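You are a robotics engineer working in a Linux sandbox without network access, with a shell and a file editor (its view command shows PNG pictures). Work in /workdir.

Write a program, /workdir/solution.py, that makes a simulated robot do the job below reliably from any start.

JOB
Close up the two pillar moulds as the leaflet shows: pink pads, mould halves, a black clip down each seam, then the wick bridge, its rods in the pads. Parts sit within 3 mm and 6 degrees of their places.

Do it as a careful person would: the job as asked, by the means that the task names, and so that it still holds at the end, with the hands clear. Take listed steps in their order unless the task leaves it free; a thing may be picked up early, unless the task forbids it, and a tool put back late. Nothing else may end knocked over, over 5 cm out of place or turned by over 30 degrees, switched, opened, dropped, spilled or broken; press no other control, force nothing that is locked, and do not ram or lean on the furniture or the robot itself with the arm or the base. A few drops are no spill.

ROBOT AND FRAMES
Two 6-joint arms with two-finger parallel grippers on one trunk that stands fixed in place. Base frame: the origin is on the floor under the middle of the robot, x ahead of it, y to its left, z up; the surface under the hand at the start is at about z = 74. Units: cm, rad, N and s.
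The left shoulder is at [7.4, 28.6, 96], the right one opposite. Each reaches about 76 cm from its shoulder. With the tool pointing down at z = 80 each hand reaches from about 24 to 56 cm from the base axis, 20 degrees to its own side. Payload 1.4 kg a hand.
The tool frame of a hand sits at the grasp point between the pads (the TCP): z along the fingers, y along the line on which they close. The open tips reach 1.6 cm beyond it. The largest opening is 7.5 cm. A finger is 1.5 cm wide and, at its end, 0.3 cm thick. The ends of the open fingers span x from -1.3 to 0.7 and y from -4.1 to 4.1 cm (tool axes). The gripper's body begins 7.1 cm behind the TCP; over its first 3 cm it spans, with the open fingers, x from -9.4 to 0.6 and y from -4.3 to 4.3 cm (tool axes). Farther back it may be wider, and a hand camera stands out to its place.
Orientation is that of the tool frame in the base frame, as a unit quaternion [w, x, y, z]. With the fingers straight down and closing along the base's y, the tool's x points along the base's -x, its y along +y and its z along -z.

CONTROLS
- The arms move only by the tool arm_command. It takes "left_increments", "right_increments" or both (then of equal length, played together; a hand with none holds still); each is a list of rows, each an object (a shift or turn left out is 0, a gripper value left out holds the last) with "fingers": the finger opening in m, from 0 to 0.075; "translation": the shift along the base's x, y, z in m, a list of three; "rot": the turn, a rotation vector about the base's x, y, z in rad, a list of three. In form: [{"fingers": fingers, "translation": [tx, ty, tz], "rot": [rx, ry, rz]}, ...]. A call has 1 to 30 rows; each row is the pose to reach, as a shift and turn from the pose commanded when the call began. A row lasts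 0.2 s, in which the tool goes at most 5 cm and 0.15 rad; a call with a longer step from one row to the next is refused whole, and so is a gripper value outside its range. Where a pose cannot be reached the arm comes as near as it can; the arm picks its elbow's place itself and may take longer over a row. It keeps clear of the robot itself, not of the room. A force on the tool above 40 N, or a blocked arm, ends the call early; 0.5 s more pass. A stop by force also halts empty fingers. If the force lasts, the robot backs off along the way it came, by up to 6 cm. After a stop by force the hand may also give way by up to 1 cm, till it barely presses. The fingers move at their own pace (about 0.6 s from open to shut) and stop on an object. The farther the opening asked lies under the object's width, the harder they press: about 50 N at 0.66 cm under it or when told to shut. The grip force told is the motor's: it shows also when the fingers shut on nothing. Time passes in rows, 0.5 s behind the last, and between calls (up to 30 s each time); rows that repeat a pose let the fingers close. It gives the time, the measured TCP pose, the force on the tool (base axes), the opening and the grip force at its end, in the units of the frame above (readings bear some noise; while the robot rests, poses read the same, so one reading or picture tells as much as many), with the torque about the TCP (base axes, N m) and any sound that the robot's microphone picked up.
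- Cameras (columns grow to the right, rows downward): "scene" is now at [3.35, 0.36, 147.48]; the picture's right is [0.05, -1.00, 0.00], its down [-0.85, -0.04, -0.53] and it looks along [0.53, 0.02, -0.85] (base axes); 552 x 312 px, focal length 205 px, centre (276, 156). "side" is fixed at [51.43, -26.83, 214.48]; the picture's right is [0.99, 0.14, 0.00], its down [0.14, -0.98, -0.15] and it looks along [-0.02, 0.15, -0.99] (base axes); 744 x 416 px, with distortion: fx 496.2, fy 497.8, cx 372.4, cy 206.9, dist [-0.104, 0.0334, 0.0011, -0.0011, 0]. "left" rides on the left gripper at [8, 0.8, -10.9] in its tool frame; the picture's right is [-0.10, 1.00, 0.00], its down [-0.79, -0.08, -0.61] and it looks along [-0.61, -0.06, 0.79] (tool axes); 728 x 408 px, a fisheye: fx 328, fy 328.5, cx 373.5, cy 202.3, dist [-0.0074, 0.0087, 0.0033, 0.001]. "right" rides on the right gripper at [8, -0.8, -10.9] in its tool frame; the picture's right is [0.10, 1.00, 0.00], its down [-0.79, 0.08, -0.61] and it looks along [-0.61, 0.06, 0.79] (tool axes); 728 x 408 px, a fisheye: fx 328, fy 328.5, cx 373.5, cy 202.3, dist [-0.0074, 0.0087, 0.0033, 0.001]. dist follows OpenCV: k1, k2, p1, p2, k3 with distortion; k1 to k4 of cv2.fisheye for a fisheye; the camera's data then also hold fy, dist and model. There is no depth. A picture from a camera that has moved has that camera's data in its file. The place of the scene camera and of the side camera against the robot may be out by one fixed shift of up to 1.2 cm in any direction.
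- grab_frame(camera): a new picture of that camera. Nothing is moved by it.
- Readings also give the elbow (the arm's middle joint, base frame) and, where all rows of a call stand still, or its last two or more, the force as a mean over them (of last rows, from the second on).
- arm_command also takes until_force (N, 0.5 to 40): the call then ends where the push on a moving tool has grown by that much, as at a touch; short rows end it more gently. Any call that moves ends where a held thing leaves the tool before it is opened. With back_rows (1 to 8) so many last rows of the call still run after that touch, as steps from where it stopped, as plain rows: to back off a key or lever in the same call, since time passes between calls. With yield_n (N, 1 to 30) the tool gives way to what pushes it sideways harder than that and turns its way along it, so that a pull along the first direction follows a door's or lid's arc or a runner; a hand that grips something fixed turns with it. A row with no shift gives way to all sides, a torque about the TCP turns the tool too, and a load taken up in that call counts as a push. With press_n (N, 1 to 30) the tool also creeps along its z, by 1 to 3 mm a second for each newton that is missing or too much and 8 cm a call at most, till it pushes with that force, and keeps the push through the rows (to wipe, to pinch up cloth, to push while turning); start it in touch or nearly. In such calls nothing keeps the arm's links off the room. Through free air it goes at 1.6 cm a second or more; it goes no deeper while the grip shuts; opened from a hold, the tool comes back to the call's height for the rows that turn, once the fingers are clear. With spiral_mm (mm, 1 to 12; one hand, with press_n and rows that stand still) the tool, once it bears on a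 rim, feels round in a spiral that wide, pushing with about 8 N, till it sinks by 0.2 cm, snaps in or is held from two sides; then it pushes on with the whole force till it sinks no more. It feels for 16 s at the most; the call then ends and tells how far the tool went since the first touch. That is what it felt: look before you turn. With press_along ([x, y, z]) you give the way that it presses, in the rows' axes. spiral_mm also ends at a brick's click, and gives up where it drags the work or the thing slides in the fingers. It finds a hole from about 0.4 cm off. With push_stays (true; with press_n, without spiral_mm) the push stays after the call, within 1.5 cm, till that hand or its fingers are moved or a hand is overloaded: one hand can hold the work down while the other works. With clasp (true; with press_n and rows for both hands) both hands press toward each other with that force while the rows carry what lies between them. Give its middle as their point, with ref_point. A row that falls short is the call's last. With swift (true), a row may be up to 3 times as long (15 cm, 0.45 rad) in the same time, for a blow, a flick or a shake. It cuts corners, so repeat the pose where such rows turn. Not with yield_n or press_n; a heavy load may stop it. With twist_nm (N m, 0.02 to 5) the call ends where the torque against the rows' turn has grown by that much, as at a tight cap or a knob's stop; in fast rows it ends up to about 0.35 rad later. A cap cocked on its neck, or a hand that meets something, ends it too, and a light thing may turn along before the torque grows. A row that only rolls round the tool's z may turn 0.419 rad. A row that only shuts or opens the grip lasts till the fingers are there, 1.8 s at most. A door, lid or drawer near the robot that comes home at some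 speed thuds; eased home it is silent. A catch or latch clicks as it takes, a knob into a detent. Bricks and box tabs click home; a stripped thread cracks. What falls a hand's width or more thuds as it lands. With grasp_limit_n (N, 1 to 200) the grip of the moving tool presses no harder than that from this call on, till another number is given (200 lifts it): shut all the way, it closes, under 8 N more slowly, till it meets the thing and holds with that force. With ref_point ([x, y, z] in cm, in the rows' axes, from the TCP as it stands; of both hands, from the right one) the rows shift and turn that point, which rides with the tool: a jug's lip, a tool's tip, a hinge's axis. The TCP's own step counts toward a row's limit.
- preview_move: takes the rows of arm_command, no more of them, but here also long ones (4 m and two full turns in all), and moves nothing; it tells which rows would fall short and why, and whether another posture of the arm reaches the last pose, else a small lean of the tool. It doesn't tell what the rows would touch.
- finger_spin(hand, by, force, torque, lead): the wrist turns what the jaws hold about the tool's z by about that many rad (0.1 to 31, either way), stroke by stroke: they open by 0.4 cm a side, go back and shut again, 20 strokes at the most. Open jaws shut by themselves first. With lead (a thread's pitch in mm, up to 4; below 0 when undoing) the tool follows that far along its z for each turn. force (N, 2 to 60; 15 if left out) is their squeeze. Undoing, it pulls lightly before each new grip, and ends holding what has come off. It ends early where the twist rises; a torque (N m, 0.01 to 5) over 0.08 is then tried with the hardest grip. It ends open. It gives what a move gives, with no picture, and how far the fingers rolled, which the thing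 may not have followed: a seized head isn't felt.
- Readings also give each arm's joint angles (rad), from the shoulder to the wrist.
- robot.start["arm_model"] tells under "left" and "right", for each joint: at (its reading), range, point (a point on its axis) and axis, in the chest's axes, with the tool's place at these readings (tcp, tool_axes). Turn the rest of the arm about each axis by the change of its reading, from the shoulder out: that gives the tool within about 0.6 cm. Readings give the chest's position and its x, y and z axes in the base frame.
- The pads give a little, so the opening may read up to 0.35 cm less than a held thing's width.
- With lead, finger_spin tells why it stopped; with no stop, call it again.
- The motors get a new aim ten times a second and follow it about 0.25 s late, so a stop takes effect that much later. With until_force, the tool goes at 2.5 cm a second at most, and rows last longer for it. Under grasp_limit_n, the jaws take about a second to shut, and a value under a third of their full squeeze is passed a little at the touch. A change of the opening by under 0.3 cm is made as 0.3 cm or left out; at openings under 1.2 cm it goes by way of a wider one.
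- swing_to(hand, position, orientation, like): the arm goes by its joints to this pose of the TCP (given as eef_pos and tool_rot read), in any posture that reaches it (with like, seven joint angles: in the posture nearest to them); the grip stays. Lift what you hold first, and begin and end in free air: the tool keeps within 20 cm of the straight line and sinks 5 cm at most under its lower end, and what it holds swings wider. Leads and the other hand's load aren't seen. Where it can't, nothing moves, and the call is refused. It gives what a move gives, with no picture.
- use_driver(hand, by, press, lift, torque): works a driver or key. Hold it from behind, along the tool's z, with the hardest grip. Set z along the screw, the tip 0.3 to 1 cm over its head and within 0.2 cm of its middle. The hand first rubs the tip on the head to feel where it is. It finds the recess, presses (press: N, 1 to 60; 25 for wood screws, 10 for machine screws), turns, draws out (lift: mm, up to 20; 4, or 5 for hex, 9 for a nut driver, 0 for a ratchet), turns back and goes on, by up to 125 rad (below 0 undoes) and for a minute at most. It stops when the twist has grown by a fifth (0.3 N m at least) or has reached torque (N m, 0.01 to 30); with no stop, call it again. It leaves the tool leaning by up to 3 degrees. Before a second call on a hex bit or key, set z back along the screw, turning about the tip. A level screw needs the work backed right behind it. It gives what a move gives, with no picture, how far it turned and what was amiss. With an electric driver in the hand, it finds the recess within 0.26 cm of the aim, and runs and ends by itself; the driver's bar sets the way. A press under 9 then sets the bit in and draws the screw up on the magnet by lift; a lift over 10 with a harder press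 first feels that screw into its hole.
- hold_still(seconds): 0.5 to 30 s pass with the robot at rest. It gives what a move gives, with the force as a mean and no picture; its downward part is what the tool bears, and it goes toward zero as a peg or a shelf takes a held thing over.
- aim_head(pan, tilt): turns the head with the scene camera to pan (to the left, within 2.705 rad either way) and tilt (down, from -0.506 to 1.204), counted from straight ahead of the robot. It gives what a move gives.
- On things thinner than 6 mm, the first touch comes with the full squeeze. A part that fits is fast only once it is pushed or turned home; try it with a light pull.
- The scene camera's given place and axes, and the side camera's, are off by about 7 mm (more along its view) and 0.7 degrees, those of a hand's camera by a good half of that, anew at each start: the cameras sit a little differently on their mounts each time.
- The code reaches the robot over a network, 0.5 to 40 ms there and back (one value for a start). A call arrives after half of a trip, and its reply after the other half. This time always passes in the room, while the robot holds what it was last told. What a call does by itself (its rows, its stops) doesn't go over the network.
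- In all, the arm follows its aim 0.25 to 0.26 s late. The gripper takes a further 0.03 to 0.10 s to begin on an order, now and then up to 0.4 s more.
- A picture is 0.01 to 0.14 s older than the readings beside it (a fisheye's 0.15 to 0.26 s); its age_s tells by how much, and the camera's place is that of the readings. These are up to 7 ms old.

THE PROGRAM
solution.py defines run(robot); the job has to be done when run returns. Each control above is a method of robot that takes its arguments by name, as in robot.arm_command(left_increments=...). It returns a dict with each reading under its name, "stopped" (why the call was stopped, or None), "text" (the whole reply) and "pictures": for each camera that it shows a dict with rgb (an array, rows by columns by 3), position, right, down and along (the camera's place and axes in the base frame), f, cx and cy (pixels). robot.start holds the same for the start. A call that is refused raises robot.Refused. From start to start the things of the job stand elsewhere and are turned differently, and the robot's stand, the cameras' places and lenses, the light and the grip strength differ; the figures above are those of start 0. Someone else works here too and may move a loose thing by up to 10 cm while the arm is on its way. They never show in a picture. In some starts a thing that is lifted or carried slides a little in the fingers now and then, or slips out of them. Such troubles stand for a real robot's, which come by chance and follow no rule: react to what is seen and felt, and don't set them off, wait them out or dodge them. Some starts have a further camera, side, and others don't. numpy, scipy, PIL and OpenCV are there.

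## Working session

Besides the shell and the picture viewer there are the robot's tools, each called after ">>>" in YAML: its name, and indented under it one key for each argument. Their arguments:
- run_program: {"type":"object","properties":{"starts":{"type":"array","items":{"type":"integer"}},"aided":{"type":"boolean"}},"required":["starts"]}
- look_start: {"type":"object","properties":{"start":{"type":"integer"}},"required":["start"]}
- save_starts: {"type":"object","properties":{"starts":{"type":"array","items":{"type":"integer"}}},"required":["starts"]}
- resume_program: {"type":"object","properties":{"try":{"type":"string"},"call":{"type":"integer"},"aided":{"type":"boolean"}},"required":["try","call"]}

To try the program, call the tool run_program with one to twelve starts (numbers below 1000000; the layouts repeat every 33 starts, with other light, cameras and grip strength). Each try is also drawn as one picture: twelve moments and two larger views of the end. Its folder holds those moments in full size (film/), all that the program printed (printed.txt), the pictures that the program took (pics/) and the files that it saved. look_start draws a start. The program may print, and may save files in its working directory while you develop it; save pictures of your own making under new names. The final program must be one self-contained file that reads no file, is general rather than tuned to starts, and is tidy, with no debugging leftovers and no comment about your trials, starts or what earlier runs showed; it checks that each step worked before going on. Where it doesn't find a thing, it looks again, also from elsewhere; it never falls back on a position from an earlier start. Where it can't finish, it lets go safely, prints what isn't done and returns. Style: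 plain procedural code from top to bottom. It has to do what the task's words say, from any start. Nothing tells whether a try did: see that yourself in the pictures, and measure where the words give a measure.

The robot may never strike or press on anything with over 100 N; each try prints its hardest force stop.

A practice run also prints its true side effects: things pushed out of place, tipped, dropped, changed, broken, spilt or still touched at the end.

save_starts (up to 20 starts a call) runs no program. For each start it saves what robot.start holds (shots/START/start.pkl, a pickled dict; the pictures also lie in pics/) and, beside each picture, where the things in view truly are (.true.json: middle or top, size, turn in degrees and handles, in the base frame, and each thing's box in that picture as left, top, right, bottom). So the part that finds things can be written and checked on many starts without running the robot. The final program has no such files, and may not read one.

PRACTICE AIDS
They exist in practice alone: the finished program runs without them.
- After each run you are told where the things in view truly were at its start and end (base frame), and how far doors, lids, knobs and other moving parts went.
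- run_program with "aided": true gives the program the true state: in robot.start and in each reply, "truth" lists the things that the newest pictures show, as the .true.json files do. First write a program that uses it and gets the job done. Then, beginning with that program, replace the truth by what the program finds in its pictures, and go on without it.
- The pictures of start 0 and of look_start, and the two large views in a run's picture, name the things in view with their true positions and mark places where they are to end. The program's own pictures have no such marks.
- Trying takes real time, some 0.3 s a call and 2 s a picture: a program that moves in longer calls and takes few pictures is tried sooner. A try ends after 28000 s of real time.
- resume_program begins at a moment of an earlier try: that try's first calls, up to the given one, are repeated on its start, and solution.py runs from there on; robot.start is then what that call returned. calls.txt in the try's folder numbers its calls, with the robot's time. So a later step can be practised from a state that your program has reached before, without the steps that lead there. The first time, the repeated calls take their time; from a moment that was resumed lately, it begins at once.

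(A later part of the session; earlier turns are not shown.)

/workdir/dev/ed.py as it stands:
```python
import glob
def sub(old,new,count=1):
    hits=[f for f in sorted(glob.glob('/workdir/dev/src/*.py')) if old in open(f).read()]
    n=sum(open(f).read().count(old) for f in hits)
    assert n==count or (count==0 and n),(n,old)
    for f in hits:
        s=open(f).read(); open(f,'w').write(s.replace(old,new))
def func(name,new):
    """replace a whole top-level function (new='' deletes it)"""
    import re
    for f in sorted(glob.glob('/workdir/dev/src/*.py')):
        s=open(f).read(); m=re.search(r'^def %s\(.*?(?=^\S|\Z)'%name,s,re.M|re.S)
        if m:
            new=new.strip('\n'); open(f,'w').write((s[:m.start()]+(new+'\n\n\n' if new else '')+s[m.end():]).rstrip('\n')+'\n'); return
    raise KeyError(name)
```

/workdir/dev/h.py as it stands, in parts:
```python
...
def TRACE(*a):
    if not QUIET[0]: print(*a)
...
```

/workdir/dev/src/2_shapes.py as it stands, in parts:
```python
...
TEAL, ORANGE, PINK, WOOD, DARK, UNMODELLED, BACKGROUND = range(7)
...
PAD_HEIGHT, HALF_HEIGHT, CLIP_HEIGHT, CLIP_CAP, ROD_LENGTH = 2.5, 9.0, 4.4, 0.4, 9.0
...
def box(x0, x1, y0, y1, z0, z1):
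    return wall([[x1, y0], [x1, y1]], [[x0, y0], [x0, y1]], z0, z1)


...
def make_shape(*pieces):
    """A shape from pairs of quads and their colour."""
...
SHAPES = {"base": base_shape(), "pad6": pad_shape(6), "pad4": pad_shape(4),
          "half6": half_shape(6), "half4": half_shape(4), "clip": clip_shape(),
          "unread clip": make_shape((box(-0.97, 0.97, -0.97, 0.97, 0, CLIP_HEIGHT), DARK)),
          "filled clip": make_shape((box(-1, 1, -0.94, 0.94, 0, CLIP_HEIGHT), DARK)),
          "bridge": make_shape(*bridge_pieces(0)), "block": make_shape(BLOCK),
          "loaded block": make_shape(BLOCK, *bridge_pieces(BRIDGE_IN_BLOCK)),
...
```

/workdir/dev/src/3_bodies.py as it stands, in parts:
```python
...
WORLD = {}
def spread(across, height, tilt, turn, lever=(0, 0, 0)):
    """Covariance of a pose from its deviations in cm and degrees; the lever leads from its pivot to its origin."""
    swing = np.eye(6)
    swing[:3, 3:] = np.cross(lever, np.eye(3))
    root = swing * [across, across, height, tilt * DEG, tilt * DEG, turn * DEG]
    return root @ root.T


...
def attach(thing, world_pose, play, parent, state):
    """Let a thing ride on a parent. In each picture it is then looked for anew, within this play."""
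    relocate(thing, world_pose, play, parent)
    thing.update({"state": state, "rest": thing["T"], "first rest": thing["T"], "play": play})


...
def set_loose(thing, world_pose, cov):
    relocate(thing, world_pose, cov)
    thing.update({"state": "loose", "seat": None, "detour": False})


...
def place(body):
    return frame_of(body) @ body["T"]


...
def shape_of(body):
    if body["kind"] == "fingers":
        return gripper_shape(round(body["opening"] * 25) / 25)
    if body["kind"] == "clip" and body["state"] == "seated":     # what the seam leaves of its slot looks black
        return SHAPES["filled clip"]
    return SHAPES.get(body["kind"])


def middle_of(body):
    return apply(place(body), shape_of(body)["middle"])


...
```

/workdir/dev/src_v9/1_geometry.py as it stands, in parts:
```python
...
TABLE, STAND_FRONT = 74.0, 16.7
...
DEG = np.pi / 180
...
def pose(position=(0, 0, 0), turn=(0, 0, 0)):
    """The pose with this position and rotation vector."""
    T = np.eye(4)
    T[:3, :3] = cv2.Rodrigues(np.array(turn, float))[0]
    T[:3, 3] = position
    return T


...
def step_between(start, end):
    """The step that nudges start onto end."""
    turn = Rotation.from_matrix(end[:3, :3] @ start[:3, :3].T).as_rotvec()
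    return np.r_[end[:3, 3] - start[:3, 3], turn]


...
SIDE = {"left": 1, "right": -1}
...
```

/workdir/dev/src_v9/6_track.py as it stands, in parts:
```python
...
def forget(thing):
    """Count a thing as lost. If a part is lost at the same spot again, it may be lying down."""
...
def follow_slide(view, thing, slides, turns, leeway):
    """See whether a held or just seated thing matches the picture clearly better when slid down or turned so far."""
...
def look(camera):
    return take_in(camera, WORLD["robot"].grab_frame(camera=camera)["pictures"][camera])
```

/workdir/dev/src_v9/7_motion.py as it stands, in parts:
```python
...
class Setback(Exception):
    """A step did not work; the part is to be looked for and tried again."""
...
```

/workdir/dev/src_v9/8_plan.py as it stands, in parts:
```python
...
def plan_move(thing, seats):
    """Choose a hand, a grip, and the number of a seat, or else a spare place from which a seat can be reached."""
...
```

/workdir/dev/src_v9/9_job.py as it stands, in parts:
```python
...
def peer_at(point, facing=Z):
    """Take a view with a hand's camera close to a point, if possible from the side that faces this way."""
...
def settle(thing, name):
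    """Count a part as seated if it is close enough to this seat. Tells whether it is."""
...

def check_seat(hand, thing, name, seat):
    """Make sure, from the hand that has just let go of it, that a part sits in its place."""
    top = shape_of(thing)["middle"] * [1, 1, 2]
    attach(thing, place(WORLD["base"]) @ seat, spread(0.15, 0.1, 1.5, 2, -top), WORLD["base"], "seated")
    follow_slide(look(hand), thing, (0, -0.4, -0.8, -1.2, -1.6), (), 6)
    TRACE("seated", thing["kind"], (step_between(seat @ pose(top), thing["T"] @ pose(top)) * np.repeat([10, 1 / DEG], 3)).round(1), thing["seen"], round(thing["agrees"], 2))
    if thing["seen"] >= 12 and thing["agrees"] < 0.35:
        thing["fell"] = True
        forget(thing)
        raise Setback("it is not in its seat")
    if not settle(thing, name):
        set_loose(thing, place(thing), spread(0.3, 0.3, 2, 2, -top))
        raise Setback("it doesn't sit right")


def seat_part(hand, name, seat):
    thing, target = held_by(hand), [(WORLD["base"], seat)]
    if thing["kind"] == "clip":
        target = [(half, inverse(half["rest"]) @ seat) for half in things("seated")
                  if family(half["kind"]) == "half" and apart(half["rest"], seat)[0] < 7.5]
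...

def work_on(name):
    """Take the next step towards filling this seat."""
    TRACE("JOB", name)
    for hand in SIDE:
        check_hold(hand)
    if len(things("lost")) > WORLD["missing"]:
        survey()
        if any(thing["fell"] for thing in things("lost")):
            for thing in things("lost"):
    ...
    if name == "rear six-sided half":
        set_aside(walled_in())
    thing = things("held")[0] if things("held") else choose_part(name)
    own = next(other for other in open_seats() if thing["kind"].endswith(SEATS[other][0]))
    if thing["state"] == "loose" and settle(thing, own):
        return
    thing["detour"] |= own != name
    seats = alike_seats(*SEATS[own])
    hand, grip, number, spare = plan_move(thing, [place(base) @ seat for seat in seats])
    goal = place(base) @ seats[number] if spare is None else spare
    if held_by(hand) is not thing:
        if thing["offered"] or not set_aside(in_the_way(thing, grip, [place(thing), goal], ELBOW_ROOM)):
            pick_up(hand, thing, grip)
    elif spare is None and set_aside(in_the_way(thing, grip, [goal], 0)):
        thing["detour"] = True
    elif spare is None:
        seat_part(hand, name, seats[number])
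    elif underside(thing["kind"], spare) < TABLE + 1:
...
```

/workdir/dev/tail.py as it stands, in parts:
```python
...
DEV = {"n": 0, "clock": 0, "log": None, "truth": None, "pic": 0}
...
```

```bash
cd /workdir/dev && sed -n '/^def present_hold/,$p' src/8_plan.py; sed -n '/^def set_up/,/^def use/p' src/9_job.py
```

```text
def present_hold(thing):
    return as_table([(inverse(thing["rest"]), 0, 0, thing["width"], 1.2)])


def gripper_gaps(poses, points, widths):
    """For each pose of the fingers, opened a little beyond a width, the gripper's distance from these points."""
    if not len(points) or not len(poses):
        return np.full(len(poses), 10.0)
    x, y, z = ((points - poses[:, None, :3, 3]) @ poses[:, :3, :3]).transpose(2, 0, 1)
    y, half = abs(y), np.reshape(widths, (-1, 1)) / 2
    back, front, thick = (np.interp(z, FINGER[:, 0], FINGER[:, column]) for column in (1, 2, 3))
    fingers = (back - x, x - front, half - y, y - half - 0.6 - thick, -7.1 - z, z - 1.6)
    body = (-10.0 - x, x - 1.0, y - np.maximum(4.7, half + 3.2), -26 - z, z + 6.5 + 0.08 * x)
    camera = (-x, x - 10.2, y - 2.2, -13.3 - z, z + 9.8, 0.785 * x + 0.62 * z - 0.75)
    return np.min([functools.reduce(np.maximum, sides).min(1) for sides in (fingers, body, camera)], 0)


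def cloud_of(body):
    return apply(place(body), CLOUDS[body["kind"]])


def loose_parts():
    return [thing for thing in things("loose") if family(thing["kind"]) in ("pad", "half", "clip")]


def obstacles(near, *but):
    """Points on everything round this place, except on these things."""
    clouds = [cloud_of(body) for body in solids()
              if body["kind"] in CLOUDS and body["state"] != "held" and not any(body is other for other in but)]
    points = np.concatenate(clouds + [WORLD["clutter"]])
    return points[np.linalg.norm(points - near, axis=1) < 26 + points[:, 2] - TABLE]


def table_gaps(poses, grips):
    """How far the fingertips, and the rest of the gripper, stay from the table. A present hold is allowed a little more."""
    heights = corners_along(2, poses, grips["width"] + 2.0) - TABLE
    return heights[..., :4].min(-1) - 0.1 + grips["leeway"], heights[..., 4:].min(-1) - 0.4 + grips["leeway"]


def crowding(thing, T, grips, wanted):
    """For each wanted grip on a thing at this pose, the cost of coming close to the table and to other things.

    Only loose parts may be in the way: they can be set aside, each of them once."""
    movable = [part for part in loose_parts() if part["detour"] or not part["set aside"]]
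    poses, costs = T @ grips["pose"], np.full(len(wanted), np.inf)
    gaps, firm_gaps = (gripper_gaps(poses[wanted], obstacles(T[:3, 3], thing, *but), grips["width"][wanted])
                       for but in ([], movable))
    tight = np.clip(1 - np.minimum(gaps, table_gaps(poses, grips)[1][wanted]) / 1.5, 0, 1.5)
    blocked, grazing = gaps < np.minimum(firm_gaps, ELBOW_ROOM), np.maximum(-firm_gaps, 0) / 0.2
    costs[wanted] = np.where(grazing > 1, np.inf, 2 * tight ** 2 + 3 * blocked + ODD * grazing)
    return costs


def strain(places, grips, lift):
    """For each place of a thing, each hand and each grip, the cost of the arm being near its limits there or above."""
    poses = np.asarray(places)[:, None] @ grips["pose"]
    clear = (np.minimum(*table_gaps(poses, grips)) > 0) & (poses[..., 2, 2] < 0.2)
    room = np.full((len(places), 2, len(grips["pose"])), -1.0)
    for side, hand in enumerate(SIDE):
        room[:, side][clear] = np.minimum(*(joints_for(hand, raised(poses[clear], up))[1] for up in (0, lift)))
    return np.where(room < 0, np.inf, 2.5 * np.clip(1 - room / 0.12, 0, 1) ** 2)


def effort(thing, T, grips, lift):
    """For each hand and grip, the cost of holding a thing at this pose."""
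    costs = strain([T], grips, lift)[0]
    return costs + crowding(thing, T, grips, np.isfinite(costs).any(0))


def sharing(places, grips):
    """Costs that keep each hand to its own end of the bridge, so that both can hold it at these places."""
    along, margin = corners_along(0, grips["pose"], grips["width"]), 1.5 - 2 * grips["leeway"]
    end = (along.min(1) > margin).astype(float) - (along.max(1) < -margin)
    leftward = np.asarray(places)[:, 1, 0, None, None] * np.array(list(SIDE.values()))[:, None] * end
    return np.where(leftward > 0.7, 0, np.inf)


def spare_places(thing, stances, count):
    """So many poses on free parts of the table, each with a cost for how close other things are."""
    spots, shape = WORLD["free table"], shape_of(thing)
    points = np.concatenate([cloud_of(body)[::3] for body in WORLD["bodies"] if body is not thing and body["kind"] in CLOUDS])
    gaps = np.linalg.norm(spots[:, None, :2] - points[:, :2], axis=2).min(1) - min(shape["half size"][0], 9)
    free = np.flatnonzero(gaps > 2)
    ways = [stance @ pose(turn=Z * spin * DEG) @ pose(-shape["middle"])
            for stance, _ in stances for spin in range(0, 360, stances[0][1])]
    turns = [on_support(thing["kind"], pose(turn=Z * yaw * DEG) @ way, 0) for way in ways for yaw in range(0, 360, 20)]
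    pairs = np.random.default_rng(0).permutation(len(free) * len(turns))[:count]
    spot, turn = free[pairs // len(turns)], pairs % len(turns)
    places = np.array(turns)[turn]
    places[:, :3, 3] += spots[spot]
    return places, np.clip(1 - gaps[spot] / 7, 0, 1)


def tried_in_vain(poses):
    """For each pose of the fingers, a cost for each earlier try from much the same pose."""
    return sum(ODD * (np.linalg.norm(poses[:, :3, 3] - T[:3, 3], axis=1) < 1.5)
               * (np.linalg.norm(poses[:, :3, :3] - T[:3, :3], axis=(1, 2)) < 0.25) for T in WORLD["tried poses"])


def taking_costs(thing, odd_ones):
    """The grips to choose from, and the cost for each hand of taking the thing so. A present hold is the first grip."""
    grips, T = grip_table(thing["kind"], odd_ones), place(thing)
    if thing["state"] != "held":
        lift = (0.3 if odd_ones else 1.0) + 3.5 * (thing["state"] == "stored")
        return grips, grips["cost"] + effort(thing, T, grips, lift) + tried_in_vain(T @ grips["pose"])
    grips = {name: np.r_[column, grips[name]] for name, column in present_hold(thing).items()}
    costs = np.full((2, len(grips["cost"])), np.inf)
    if thing["offered"]:
        costs = grips["cost"] + effort(thing, T, grips, 1.0) + tried_in_vain(T @ grips["pose"]) + sharing([T], grips)[0]
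    holder = [held_by(hand) is thing for hand in SIDE]
    costs[holder] = np.where(np.arange(costs.shape[1]) == 0, 0, np.inf)
    return grips, costs


def seating_costs(thing, seats, grips):
    """The cost for each seat, hand and grip. A clip may be let go a little short of home."""
    lift = STRAIGHT_LIFT[family(thing["kind"])]
    costs = np.array([effort(thing, T, grips, lift) for T in seats])
    if family(thing["kind"]) == "clip":
        costs = np.minimum(costs, [ODD + effort(thing, raised(T, 1.8), grips, lift - 1.8) for T in seats])
    finger_under = abs(grips["pose"][:, 2, 1]) > 0.5
    return costs + grips["cost"] + ((grips["tilt"] - 5) / 25) ** 2 + 5 * ODD * finger_under


def onward_costs(costs, hand_over):
    """From the costs for each hand and grip of going on from spare places, those for each hand that brings a thing."""
    best = costs.min(2)
    return np.where(hand_over[:, None], best[:, ::-1], best.min(1, keepdims=True))[:, :, None]


def spare_place_plan(thing, seats, grips, taking, seating):
    """The best plan that first takes the thing to a spare place. The bridge can't stand there: it is handed over.

    A thing that has fallen over may need two more spare places before it is held the right way up."""
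    toppled = thing["fell"] and (thing["came from"] if thing["state"] == "held" else place(thing))[2, 2] < 0.9
    toppled &= family(thing["kind"]) != "half"
    places, tight = spare_places(thing, STANCES[thing["kind"]][:None if toppled else 1], 1200 if toppled else 2500)
    hand_over = (thing["kind"] == "bridge") & ((places[:, 2, 2] > 0.9) | (np.arange(len(places)) % 4 > 0))
    places[hand_over, 2, 3] = TABLE + (17 if toppled else 12) - ROD_LENGTH * places[hand_over, 2, 2]
    there_and_on = [np.linalg.norm(places[:, :3, 3] - T[:3, 3], axis=1) / 100 for T in (place(thing), seats[0])]
    detour = (1.2 + tight + sum(there_and_on))[:, None, None]
    useful = np.flatnonzero((taking < taking.min() + 2 * ODD).any(0) | (seating < seating.min() + 2 * ODD).any(0) | toppled)
    grips, taking, seating = pick_rows(grips, useful), taking[:, useful], seating[:, useful]
    leaning = np.minimum(grips["tilt"] ** 2, 60 ** 2) / 50 ** 2
    there = strain(places, grips, 4.0) + np.where(hand_over[:, None, None], sharing(places, grips), 0)
    order = np.argsort((detour + there + taking + leaning + onward_costs(there + seating, hand_over)).min((1, 2)))
    places, hand_over, detour, there = (column[order if toppled else order[:45:3]] for column in (places, hand_over, detour, there))
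    there += [[crowding(thing, T, grips, np.isfinite(costs).any(0))] for T, costs in zip(places, there)]
    for _ in range(3 if toppled else 1):
        by_way_of = detour + there + leaning + onward_costs(there + seating, hand_over)
        seating = np.minimum(seating, by_way_of.min(0) + ODD + grips["cost"])
    index, side, grip = np.unravel_index((taking + by_way_of).argmin(), there.shape)
    return (taking + by_way_of).min(), side, useful[grip], None, places[index]


def plan_move(thing, seats):
    """Choose a hand, a grip, and the number of a seat, or else a spare place from which a seat can be reached."""
    for odd_ones in (False, True):
        grips, taking = taking_costs(thing, odd_ones)
        seating = seating_costs(thing, seats, grips)
        direct = taking + seating + (1000 if thing["kind"] == "unread clip" or thing["detour"] else 0)
        number, side, grip = np.unravel_index(direct.argmin(), direct.shape)
        plans = [(direct.min(), side, grip, number, None)]
        if direct.min() > taking.min() + seating.min() + 1.5:
            plans.append(spare_place_plan(thing, seats, grips, taking, seating.min(0)))
        cost, side, grip, number, spare = min(plans, key=lambda plan: plan[0])
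        if cost < 2 * ODD:
            break
    TRACE("plan", thing["kind"], thing["state"], list(SIDE)[side], "tilt", grips["tilt"][grip], "extra", round(grips["cost"][grip], 1), "cost", round(cost, 2), "direct", round(direct.min(), 2), "pick", round(taking.min(), 2), "seat", round(seating.min(), 2), None if spare is None else spare[:2, 3].round())
    if cost >= 1000:
        WORLD["dead ends"] += 1
        thing["detour"] = False
        if thing["state"] == "loose":
            forget(thing)
        raise Setback("no grip reaches it")
    return list(SIDE)[side], grips["pose"][grip], number, spare


# The parts in the leaflet's order, each with its kind and its seat on the base. The rear is the base's +y side.
MOULD_TOP = LEDGE + HALF_HEIGHT + CLIP_CAP
SEATS = {
    "six-sided pad": ("pad6", pose([SOCKET_X[6], 0, PLATE_TOP])),
    "square pad": ("pad4", pose([SOCKET_X[4], 0, PLATE_TOP])),
    "rear six-sided half": ("half6", pose([SOCKET_X[6], 0, LEDGE])),
    "rear square half": ("half4", pose([SOCKET_X[4], 0, LEDGE])),
    "front six-sided half": ("half6", pose([SOCKET_X[6], 0, LEDGE], Z * np.pi)),
    "front square half": ("half4", pose([SOCKET_X[4], 0, LEDGE], Z * np.pi)),
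    "six-sided mould's inner clip": ("clip", pose([SOCKET_X[6] + CLIP_OUT, 0, MOULD_TOP - CLIP_HEIGHT])),
    "square mould's inner clip": ("clip", pose([SOCKET_X[4] - CLIP_OUT, 0, MOULD_TOP - CLIP_HEIGHT], Z * np.pi)),
    "six-sided mould's outer clip": ("clip", pose([SOCKET_X[6] - CLIP_OUT, 0, MOULD_TOP - CLIP_HEIGHT], Z * np.pi)),
    "square mould's outer clip": ("clip", pose([SOCKET_X[4] + CLIP_OUT, 0, MOULD_TOP - CLIP_HEIGHT])),
    "wick bridge": ("bridge", pose(Z * (MOULD_TOP - ROD_LENGTH)))}


def alike_seats(kind, seat):
    """The seat in all the turns in which the part is the same."""
    count = {"pad6": 6, "pad4": 4, "bridge": 2}.get(kind, 1)
    return [seat @ pose(turn=Z * 2 * np.pi * turn / count) for turn in range(count)]
def set_up(robot):
    WORLD.clear()
    WORLD.update({"robot": robot, "bodies": [], "cov": np.zeros((0, 0)), "eyes": {}, "arms": {},
                  "missing": 0, "dead ends": 0, "refuted": [], "tried poses": [], "clutter": np.zeros((0, 3))})
    for camera in ("scene", *SIDE):
        steady, offsets, unsteady = HAND_ERRORS if camera in SIDE else HEAD_ERRORS
        WORLD["eyes"][camera] = add_body(
            "eye", np.eye(4), unsteady, unsteady=unsteady, joints=np.inf, effects=0.0, mount=np.eye(4),
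            steady=add_body("error", np.eye(4), steady), offsets=add_body("error", np.eye(4), offsets),
            white=np.log(np.float32([165, 150, 130])))
    for hand in SIDE:
        eye = WORLD["eyes"][hand]
        WORLD["arms"][hand] = {"eye": eye, "fingers": add_body("fingers", np.eye(4), spread(0.35, 0.35, 0.3, 0.3), eye)}
    note(robot.start)
    for hand, arm in WORLD["arms"].items():
        arm["command"] = arm["eye"]["reading"]
        arm["eye"]["mount"] = inverse(arm["command"]) @ given_pose(robot.start["pictures"][hand])
    WORLD["stand"] = add_body("robot stand", np.eye(4), spread(0.1, 0.1, 0.1, 0.1))
    kinds = ["base", "block"] + [kind.replace("clip", "unread clip") for kind, _ in SEATS.values()]
    WORLD["base"], WORLD["block"], *_, bridge = [add_body(kind, np.eye(4), np.eye(6), state="lost") for kind in kinds]
    store(bridge)


def depth_in(region):
    return cv2.distanceTransform(np.uint8(region), cv2.DIST_L2, 5)


def chart_table(view):
    """From the head's picture, note where the table is bare, and where other things may stand on it."""
    bare = table_region(view, expected_colours(view) < UNMODELLED)
    table = cv2.morphologyEx(np.uint8(bare), cv2.MORPH_CLOSE, np.ones((13, 13))) > 0
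    free = (depth_in(bare) > 6) & (depth_in(depth_in(table) < 12) < 5.5)
    WORLD["free table"] = GROUND[3::3, ::3][free[3::3, ::3]]
    beyond = depth_in(~table) * (np.cumsum(bare, 0) > 15)
    WORLD["clutter"] = (GROUND + Z * (1 + 1.9 * beyond[..., None]))[:, ::2][((beyond > 1) & (beyond < 14))[:, ::2]]
    WORLD["out of bounds"] = GROUND[beyond > 4]


def stray_spots(view, thing, near, radius):
    """The spots round a point at which this view may show a lost thing: first those that are near, stout and in the open."""
    clues, spots = clues_for(view, thing["kind"]), []
    depths = depth_in(clues[shape_of(thing)["colours"][0]] > 0.1)
    for (left, top, width, height, _), spot in stray_patches(view, thing["kind"], clues):
        box = np.s_[max(top - 3, 0):top + height + 3, max(left - 3, 0):left + width + 3]
        stoutness, openness = depths[box].max() / pixels_per_cm(view, spot), view["bare"][box].mean()
        distance = np.hypot(*(spot - near)[:2])
        if distance < radius and stoutness > 0.45 and (abs(WORLD["out of bounds"] - spot)[:, :2].max(1) > 0.5).all():
            spots.append((distance - 60 * min(stoutness, 0.9) - 100 * min(openness, 0.4), spot))
    return [spot for _, spot in sorted(spots, key=lambda entry: entry[0])]


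def survey():
    """Look over the whole table with the head, the arms being out of the way."""
    for hand in SIDE:
        park(hand)
    for pan in (0.0, 0.45, -0.45):
        note(WORLD["robot"].aim_head(pan=pan, tilt=1.0))
        view = look("scene")
        if pan == 0:
            chart_table(view)
            for thing in things("lost"):
                thing["hints"] = stray_spots(view, thing, middle_of(thing), 100)[:3]
        if all(thing["fell"] for thing in things("lost")):
            break


def use(hand):
```

```bash
cd /workdir/dev && export OMP_NUM_THREADS=1 && ls -d ../runs/*_start1 ../runs/*_start34 ../runs/*_start67 2>/dev/null; for r in ../runs/*_start1 ../runs/*_start34; do echo $r; grep -m12 "plan .* loose" $r/trace.txt | cut -c1-130 | head -7; done; sed -n '1,/^def present_hold/p' src/8_plan.py
```

```text
../runs/002_start1
../runs/007_start1
../runs/011_start1
../runs/012_start1
../runs/013_start1
../runs/014_start1
../runs/015_start1
../runs/017_start34
../runs/018_start34
../runs/002_start1
../runs/007_start1
../runs/011_start1
[4 p0 t8] plan pad6 loose right tilt 56 extra 0.0 cost 9.09 direct 9.09 pick 2.92 seat 1.91 None
[31 p10 t55] plan pad6 loose left tilt -28 extra 0.0 cost inf direct inf pick inf seat 1.91 None
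[31 p10 t55] plan pad6 loose left tilt -28 extra 0.0 cost inf direct inf pick inf seat 1.91 None
[31 p10 t55] plan pad6 loose left tilt -28 extra 0.0 cost inf direct inf pick inf seat 1.91 None
[31 p10 t55] plan pad6 loose left tilt -28 extra 0.0 cost inf direct inf pick inf seat 1.91 None
[31 p10 t55] plan pad6 loose left tilt -28 extra 0.0 cost inf direct inf pick inf seat 1.91 None
[31 p10 t55] plan pad6 loose left tilt -28 extra 0.0 cost inf direct inf pick inf seat 1.91 None
../runs/012_start1
[4 p0 t8] plan pad6 loose right tilt 56 extra 0.0 cost 11.0 direct 15.65 pick 4.99 seat 2.21 [ 50. -44.]
[4 p0 t8] plan half6 loose right tilt 36 extra 0.0 cost 3.19 direct inf pick 0.0 seat 0.58 [ 42. -49.]
[24 p8 t49] plan pad6 loose right tilt 56 extra 0.0 cost 8.07 direct 12.72 pick 2.06 seat 2.28 [53. -5.]
[86 p34 t150] plan pad4 loose right tilt 4 extra 0 cost 1.64 direct 1.64 pick 0.0 seat 1.62 None
[114 p46 t193] plan half6 loose right tilt 64 extra 1.5 cost 5.83 direct 1011.7 pick 1.63 seat 0.58 [ 29. -40.]
[143 p58 t236] plan half6 loose right tilt 28 extra 0.0 cost 0.85 direct 0.85 pick 0.0 seat 0.85 None
[169 p69 t272] plan half4 loose right tilt 32 extra 0.0 cost 1.18 direct 1.18 pick 0.0 seat 0.0 None
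../runs/013_start1
[4 p0 t8] plan pad6 loose right tilt 56 extra 0.0 cost 12.62 direct 18.22 pick 6.56 seat 2.21 [ 47. -47.]
[4 p0 t8] plan half6 loose right tilt 36 extra 0.0 cost 3.21 direct inf pick 0.0 seat 0.58 [ 42. -49.]
[24 p8 t44] plan pad6 loose right tilt 56 extra 0.0 cost 8.28 direct 13.92 pick 2.26 seat 2.28 [53. -5.]
[84 p32 t147] plan half4 loose right tilt 0 extra 0.0 cost 1.97 direct 1000.0 pick 0.0 seat 0.0 [ 49. -42.]
[92 p34 t163] plan pad4 loose right tilt 4 extra 0 cost 1.63 direct 1.63 pick 0.0 seat 1.62 None
[118 p45 t202] plan half6 loose right tilt 64 extra 1.5 cost 5.89 direct 1008.74 pick 1.7 seat 0.58 [ 50. -43.]
[146 p57 t242] plan half6 loose left tilt 44 extra 0.2 cost 4.15 direct 4.48 pick 0.19 seat 0.85 [ 41. -16.]
../runs/014_start1
[4 p0 t8] plan pad6 loose right tilt 56 extra 0.0 cost 14.74 direct 20.4 pick 8.74 seat 2.21 [ 50. -44.]
[4 p0 t8] plan half6 loose right tilt 36 extra 0.0 cost 3.19 direct inf pick 0.0 seat 0.58 [ 42. -49.]
[28 p10 t52] plan pad6 loose right tilt 56 extra 0.0 cost 8.27 direct 13.91 pick 2.25 seat 2.28 [53. -5.]
[52 p20 t90] plan pad6 loose right tilt 24 extra 0 cost 2.76 direct 2.76 pick 0.0 seat 2.29 None
[80 p32 t130] plan pad4 loose right tilt 4 extra 0 cost 1.63 direct 1.63 pick 0.0 seat 1.62 None
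[106 p43 t167] plan half6 loose right tilt 64 extra 1.5 cost 5.94 direct 1015.57 pick 1.75 seat 0.58 [ 29. -40.]
[133 p54 t207] plan half6 loose right tilt 28 extra 0.0 cost 0.85 direct 0.85 pick 0.0 seat 0.85 None
../runs/015_start1
[4 p0 t8] plan pad6 loose right tilt 56 extra 0.0 cost 15.01 direct 20.67 pick 9.01 seat 2.21 [ 50. -44.]
[4 p0 t8] plan half6 loose right tilt 36 extra 0.0 cost 3.19 direct inf pick 0.0 seat 0.58 [ 42. -49.]
[28 p10 t50] plan pad6 loose right tilt 56 extra 4.0 cost 12.81 direct 22.41 pick 6.75 seat 2.36 [53. -5.]
[54 p21 t100] plan pad6 loose right tilt 28 extra 0 cost 2.39 direct 2.39 pick 0.0 seat 2.36 None
[77 p31 t132] plan pad4 loose right tilt 4 extra 0 cost 1.64 direct 1.64 pick 0.0 seat 1.62 None
[105 p43 t174] plan half6 loose right tilt 68 extra 1.5 cost 6.55 direct 1016.05 pick 2.08 seat 0.89 [52. -6.]
[127 p52 t207] plan half6 loose right tilt 28 extra 0.0 cost 0.85 direct 0.85 pick 0.0 seat 0.85 None
../runs/017_start34
[4 p0 t8] plan pad6 loose right tilt 56 extra 0 cost 7.08 direct 7.09 pick 1.25 seat 2.05 [ 50. -44.]
[16 p3 t32] plan pad6 loose right tilt 56 extra 0.0 cost 13.22 direct 18.89 pick 7.23 seat 2.21 [ 50. -44.]
[16 p3 t32] plan half6 loose right tilt 36 extra 0.0 cost 3.42 direct inf pick 0.03 seat 0.62 [ 42. -46.]
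[38 p12 t68] plan pad6 loose right tilt 56 extra 0.0 cost 12.01 direct 17.61 pick 5.95 seat 2.28 [53. -5.]
../runs/018_start34
[4 p0 t8] plan pad6 loose right tilt 56 extra 0.0 cost 13.17 direct 14.3 pick 7.32 seat 2.07 [ 50. -44.]
[4 p0 t8] plan half6 loose right tilt 36 extra 0.0 cost 3.3 direct inf pick 0.01 seat 0.58 [ 42. -46.]
[24 p8 t45] plan pad6 loose right tilt 56 extra 0 cost 7.5 direct 13.08 pick 1.42 seat 2.28 [53. -5.]
[53 p20 t92] plan pad6 loose right tilt 28 extra 0 cost 2.36 direct 2.36 pick 0.0 seat 2.36 None
[76 p30 t128] plan pad4 loose right tilt 4 extra 0 cost 1.64 direct 1.64 pick 0.0 seat 1.62 None
[99 p39 t174] plan pad4 loose right tilt 4 extra 0 cost 2.31 direct 2.31 pick 0.5 seat 1.62 None
[128 p52 t228] plan half6 loose right tilt 68 extra 1.5 cost 6.35 direct 1015.79 pick 1.89 seat 0.85 [ 29. -40.]
# ---------------------------------------------------------------- choosing grips

DOWN = pose(turn=Y * np.pi)
USUAL_TILTS, ODD_TILTS = range(-28, 77, 4), [*range(-172, -50, 12), -44, -36, *range(84, 181, 12)]
ODD = 4.0     # the cost of a way of doing things that is only a last resort
ELBOW_ROOM = 0.6     # a loose part that is closer than this to the gripper is in its way
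STRAIGHT_LIFT = {"pad": 2.0, "half": 3.0, "clip": 5.5, "bridge": 2.5}


def sunk_part(tilt, depth):
    """From where to where along a rim, counted from their hold, the fingers reach below it at this tilt and depth."""
    outline = np.concatenate([np.linspace(FINGER[i, [edge, 0]], FINGER[i + 1, [edge, 0]], 40)
                              for edge in (1, 2) for i in (1, 2, 3)]) - PINCH[::2]
    along, down = (outline @ pose(turn=Y * tilt * DEG)[:3:2, :3:2]).T
    return np.array([along[down > -depth].min() - 0.2, along[down > -depth].max()])


def grip_pose(point, face, tilt, along=0.0, skew=0.0):
    """The fingers closing on this point, across the direction face; angles are in degrees."""
    return (pose(point, Z * (face - 90) * DEG) @ DOWN @ pose(X * along, X * skew * DEG)
            @ pose(turn=-Y * tilt * DEG) @ pose(-PINCH))


def wall_grips(sides, tilt):
    """Pinches in the middle of each wall of a mould half, as deep as the walls beside it allow."""
    for depth in np.arange(1.3, -0.3, -0.05):
        if np.ptp(sunk_part(tilt, depth)) < 2 * APOTHEM[sides] * np.tan(np.pi / sides) - 0.4:
            break
    point, along = [APOTHEM[sides] + WALL / 2, 0, HALF_HEIGHT - depth], -sunk_part(tilt, depth).mean()
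    return [(pose(turn=Z * face) @ grip_pose(point, flip, tilt, along), 3 * max(0, 0.8 - depth) ** 2)
            for face in np.arange(1, sides, 2) * np.pi / sides for flip in (0, 180)]


def rim_grips(sides, tilt):
    """Shallow pinches beside each corner of a half's rim, also askew. They keep the gripper off the table when it lies there."""
    corners = half_ring(sides, APOTHEM[sides] + WALL / 2, 0.2)
    rim = np.c_[np.r_[[[10, 0.2]], corners, [[-10, 0.2]]], np.full(len(corners) + 2, HALF_HEIGHT - 0.6)]
    sunk, grips = sunk_part(tilt, 0.6), []
    for corner, onward in zip(np.r_[rim[1:-1], rim[1:-1]], np.r_[rim[2:] - rim[1:-1], rim[:-2] - rim[1:-1]]):
        if np.ptp(sunk) < np.linalg.norm(onward) - 0.4:
            point, heading = corner + 0.4 * unit(onward), np.arctan2(onward[1], onward[0]) / DEG
            grips += [(grip_pose(point, heading + face, tilt, -edge, skew), 2 * ODD + abs(skew) / 8)
                      for face, edge in zip((270, 90), sunk) for skew in (-30, -15, 0, 15, 30)]
    return grips


def family(kind):
    return kind.split()[-1].rstrip("46")


def grip_width(kind, grip):
    return WALL if family(kind) == "half" else np.ptp(SHAPES[kind]["bulk"] @ grip[:3, 1])


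def grips_at(kind, tilt):
    """The fingers' poses in a part's frame at this tilt, each with a cost for holding less surely."""
    sides, usual = 6 if kind.endswith("6") else 4, tilt in USUAL_TILTS
    corners = np.arange(sides) * 360 / sides
    faces, middle = corners + 180 / sides, SHAPES[kind]["middle"]
    by_the_ends = [(grip_pose(middle, face, tilt, 0, skew), ODD) for face in faces for skew in (-90, 90) if tilt in range(0, 80, 16)]
    if family(kind) == "pad":
        over_rim = RIM_TOP - PLATE_TOP + 0.15 + 0.6 * abs(np.cos(tilt * DEG)) + 0.47 * abs(np.sin(tilt * DEG))
        point, along = Z * over_rim if usual else middle, usual * max(0, tilt - 30) / 35
        return ([(grip_pose(point, face, tilt, along), 0) for face in faces]
                + [(grip_pose(point, face, tilt, along + 0.4), ODD) for face in faces if along > 0.35]
                + [(grip_pose(Z * (PAD_HEIGHT - over_rim), face, tilt), 0.5) for face in faces if abs(tilt) > 120]
                + [(grip_pose(Z * 1.75 if usual else middle, corner, tilt), 2 * ODD) for corner in corners] + by_the_ends)
    if family(kind) == "clip":
        point = Z * (3.3 if abs(tilt) < 100 else 1.1)
        return [(grip_pose(point, face, tilt), ODD * (face % 90 > 0)) for face in range(0, 360, 45)] + by_the_ends
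    if family(kind) == "half" and abs(tilt) < 80:
        return wall_grips(sides, tilt) + rim_grips(sides, tilt)
    if kind == "bridge" and usual:
        grips = [(grip_pose(Z * (ROD_LENGTH + 0.62), face, tilt, along, skew) @ pose(-Z * back), abs(along) / 20 + cost)
                 for along in (-9, -6, -4, 0, 4, 6, 9) for face in (90, 270)
                 for skew, back, cost in ((0, 0, 0), (-90, 0.3, ODD), (90, 0.3, ODD), (180, 0.35, ODD))]
        return [(grip, cost) for grip, cost in grips if gripper_gaps(grip[None], CLOUDS[kind], 3.6)[0] > 0.4]
    return []


def as_table(grips):
    return dict(zip(("pose", "tilt", "cost", "width", "leeway"), map(np.array, zip(*grips))))


@functools.lru_cache(maxsize=None)
def grip_table(kind, odd_ones):
    """The usual grips on a part; the odd ones are for parts that stand far off or have fallen over."""
    return as_table([(grip, tilt, cost, grip_width(kind, grip), 0.0)
                     for tilt in [*USUAL_TILTS, *ODD_TILTS] for grip, cost in grips_at(kind, tilt)
                     if odd_ones or (tilt in USUAL_TILTS and cost < ODD)])


def present_hold(thing):grep: ../runs/002_start1/trace.txt: No such file or directory
grep: ../runs/007_start1/trace.txt: No such file or directory
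```

View /workdir/runs/025_start133/film.png

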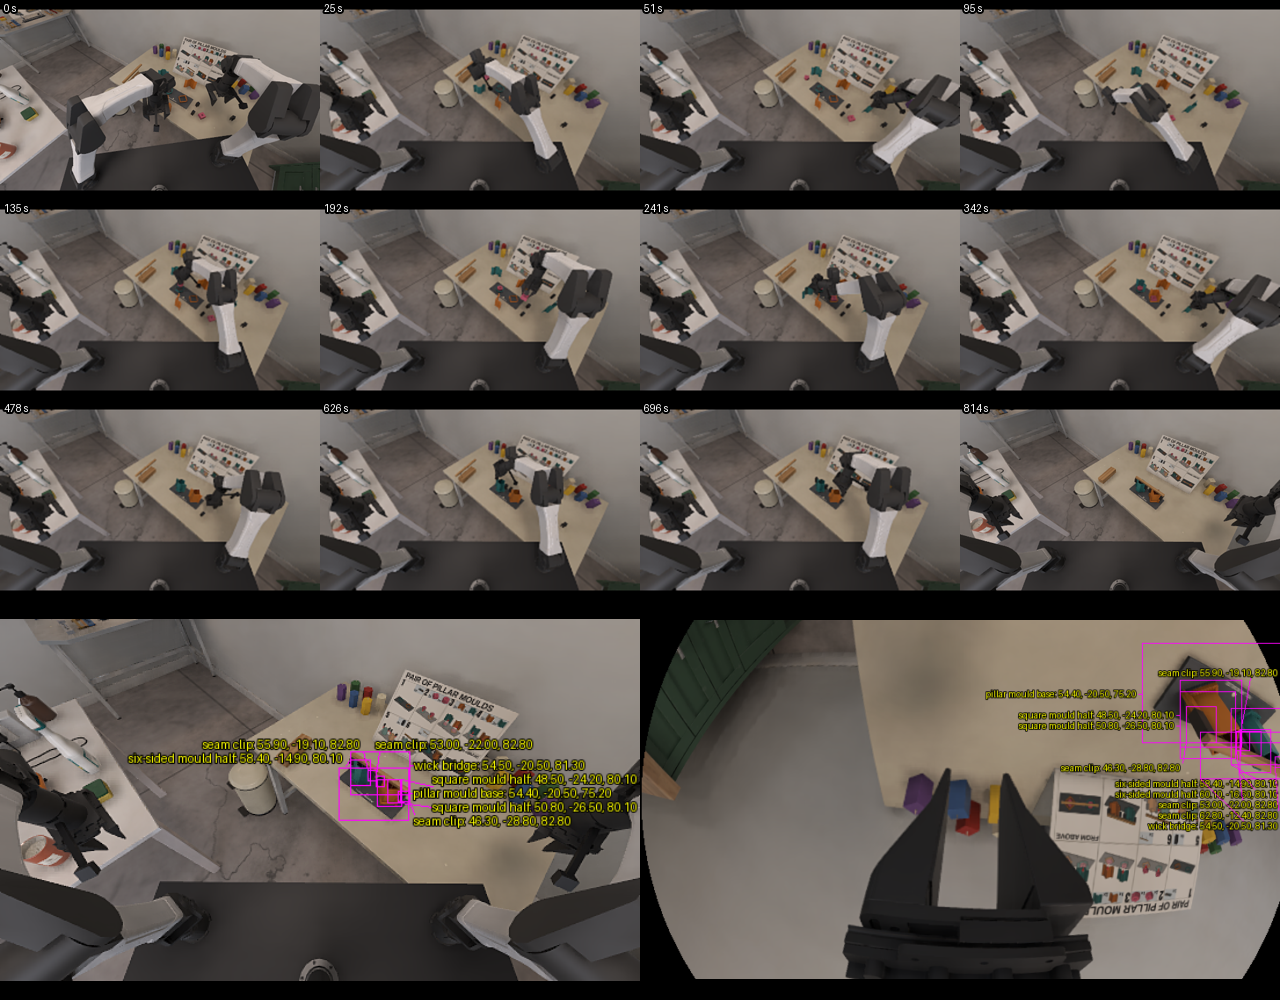

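```bash
cd /workdir/dev && export OMP_NUM_THREADS=1 && head -26 ../runs/025_start133/calls.txt | awk '{printf "%s:%s ", $2, $4}'; echo; python - <<'E'
from ed import *
sub('''    if body["kind"] == "clip" and body["state"] == "seated":     # what the seam leaves of its slot looks black
        return SHAPES["filled clip"]
''','''    if body["kind"] == "clip" and body["state"] != "held" and place(body)[2, 3] > TABLE + 6:
        return SHAPES["clip on a seam"]
''')
sub('''          "filled clip": make_shape((box(-1, 1, -0.94, 0.94, 0, CLIP_HEIGHT), DARK)),
''','''          "clip on a seam": make_shape((box(-1, 1, -0.94, 0.94, 0, CLIP_HEIGHT), DARK)),     # its slot is all shadow
''')
func('check_seat','''
def check_seat(hand, thing, name, seat):
    """Make sure that a part that this hand has let go sits in its place. A clip in doubt is also seen from its side."""
    top, side = shape_of(thing)["middle"] * [1, 1, 2], place(WORLD["base"])[:3, 1]
    for again in range(2 if thing["kind"] == "clip" else 1):
        attach(thing, place(WORLD["base"]) @ seat, spread(0.15, 0.1, 1.5, 2, -top), WORLD["base"], "seated")
        view = peer_at(middle_of(thing), side if side[0] < 0 else -side) if again else look(hand)
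        follow_slide(view, thing, (0, -0.4, -0.8, -1.2, -1.6), (), 6)
        TRACE("seated", thing["kind"], again, (step_between(seat @ pose(top), thing["T"] @ pose(top)) * np.repeat([10, 1 / DEG], 3)).round(1), thing["seen"], round(thing["agrees"], 2))
        gone = thing["seen"] >= 12 and thing["agrees"] < 0.35
        if not gone and settle(thing, name):
            return
    if gone:
        thing["fell"] = True
        forget(thing)
        raise Setback("it is not in its seat")
    set_loose(thing, place(thing), spread(0.3, 0.3, 2, 2, -top))
    raise Setback("it doesn't sit right")
''')
sub('''    if cost >= 1000:
        WORLD["dead ends"] += 1
        thing["detour"] = False
        if thing["state"] == "loose":
            forget(thing)
        raise Setback("no grip reaches it")
    return list(SIDE)[side], grips["pose"][grip], number, spare
''','''    return (list(SIDE)[side], grips["pose"][grip], number, spare) if cost < 1000 else None
''')
sub('''    """Choose a hand, a grip, and the number of a seat, or else a spare place from which a seat can be reached."""''',
    '''    """Choose a hand, a grip, and the number of a seat or else a spare place on the way to one. None if there is no way."""''')
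sub('''    hand, grip, number, spare = plan_move(thing, [place(base) @ seat for seat in seats])
''','''    plan = plan_move(thing, [place(base) @ seat for seat in seats])
    if plan is None:
        back_out(thing)
        raise Setback("no grip reaches it")
    hand, grip, number, spare = plan
''')
sub('''def work_on(name):''','''def back_out(thing):
    """Count a dead end with this part, and find the part afresh from close by."""
    WORLD["dead ends"] += 1
    thing["detour"] = False
    if thing["state"] == "loose":
        forget(thing)
        peer_at(middle_of(thing))


def work_on(name):''')
E
diff -r src_v9 src | grep -c '^[<>]'; cat drops.py; cat smoke.py | head -30; cat mall.sh
```

```text
4.2:arm_command 6.8:arm_command 7.9:aim_head 8.0:grab_frame 12.5:aim_head 12.6:grab_frame 14.6:aim_head 14.6:grab_frame 16.6:aim_head 16.6:grab_frame 25.2:arm_command 25.3:grab_frame 28.2:arm_command 28.2:grab_frame 30.9:arm_command 30.9:grab_frame 33.5:arm_command 33.5:grab_frame 36.2:arm_command 36.3:grab_frame 37.8:arm_command 40.0:arm_command 40.0:grab_frame 45.5:arm_command 45.5:grab_frame 48.6:arm_command 
50

# ---- forced drops (practice only)
real_play = play
def play(hand, commands, opening=None):
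    import sys
    if "drops" not in DEV:
        s = WORLD["robot"].start; key = np.r_[s["left_eef_pos"], s["right_eef_pos"]]
        DEV["drops"] = next((list(d) for k, d in DROPS if np.abs(key - k).max() < 0.15), []); TRACE("DROPS", DEV["drops"])
    thing = held_by(hand)
    if thing and sys._getframe(1).f_code.co_name == "travel":
        for d in DEV["drops"]:
            if thing["kind"].endswith(d[0]):
                DEV["drops"].remove(d); commands = commands[:22]; k = max(2, int(d[1] * len(commands))); arm = WORLD["arms"][hand]
                chunk = (commands + commands[-1:] * 3)[:k + 3]
                rows = [{"translation": (s[:3] / 100).tolist(), "rot": s[3:].tolist()} for s in (step_between(arm["command"], T) for T in chunk)]
                for r in rows[k - 1:]: r["fingers"] = min(0.075, (thing["width"] + 1.5) / 100)
                rows += [{**rows[-1], "fingers": 0}] * 2
                note(WORLD["robot"].arm_command(**{hand + "_increments": rows})); arm["command"] = chunk[-1]
                raise Setback("FORCED drop of " + thing["kind"])
    real_play(hand, commands, opening)
exec(open('/workdir/dev/h.py').read())
QUIET[0]=True
for r in sys.argv[1:] or ['016:22']:
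    for c in pics(r)[::4]: replay(c)
print('smoke ok')
cd /workdir; export OMP_NUM_THREADS=1
python dev/mock.py $(seq 0 16) > /tmp/m0.txt 2>&1 &
python dev/mock.py $(seq 17 32) > /tmp/m1.txt 2>&1; wait; cat /tmp/m0.txt /tmp/m1.txt | sed 's/no grip reaches it/NG/g' | cut -c1-330
```

```bash
cd /workdir/dev && export OMP_NUM_THREADS=1 && (python smoke.py 026:135 & python mock.py 0 1 | cut -c1-200; wait) && python build.py drops 3=pad6:0.4 5=pad4:0.6 8=bridge:0.3 12=bridge:0.6 17=clip:0.5 19=half4:0.4 27=pad6:0.8 29=clip:0.3 31=half6:0.7 && cat >> ../solution.py <<'E'
real_settle, real_attempt = settle, attempt
def settle(thing, name):
    import sys
    frame = sys._getframe(1)
    if frame.f_code.co_name == "check_seat" and thing["kind"] == "clip":
        s = WORLD["robot"].start; key = np.r_[s["left_eef_pos"], s["right_eef_pos"]]
        plain = not any(np.abs(key - k).max() < 0.15 for k, d in DROPS)
        if not frame.f_locals["again"]:
            return False
        if plain and "inner" in name and name not in DEV:
            DEV[name] = 1; print("(forced)", end=" ")
            return False
    if frame.f_code.co_name == "work_on" and DEV.get(name) == 1:
        DEV[name] = 2
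        return False
    return real_settle(thing, name)
def attempt(label, step, *arguments):
    if DEV["n"] > 800:
        WORLD["dead ends"] = 99
    real_attempt(label, step, *arguments)
E
python -m py_compile ../solution.py
```

```text
smoke ok
0 p6R16 p4R4 h6L8 h4R8 h6L48> h4R8 cpR4> cpR4 cpR4 cpR12 cpR24> cpR4 beL4 Both mou  437s cpu11
1 p6R56(12)> ASIDE h6R36> p6R56(8)> p6R28 p4R4 ASIDE h6R64*(6)> h6R24 h4R4 h6R8> h6R24 h4R28> h4R8 cpR0> cpR20 cpR12 cpR40 cpR0> cpR4 beL76(8)> beR20 Both mou  600s cpu15
2261 lines
```

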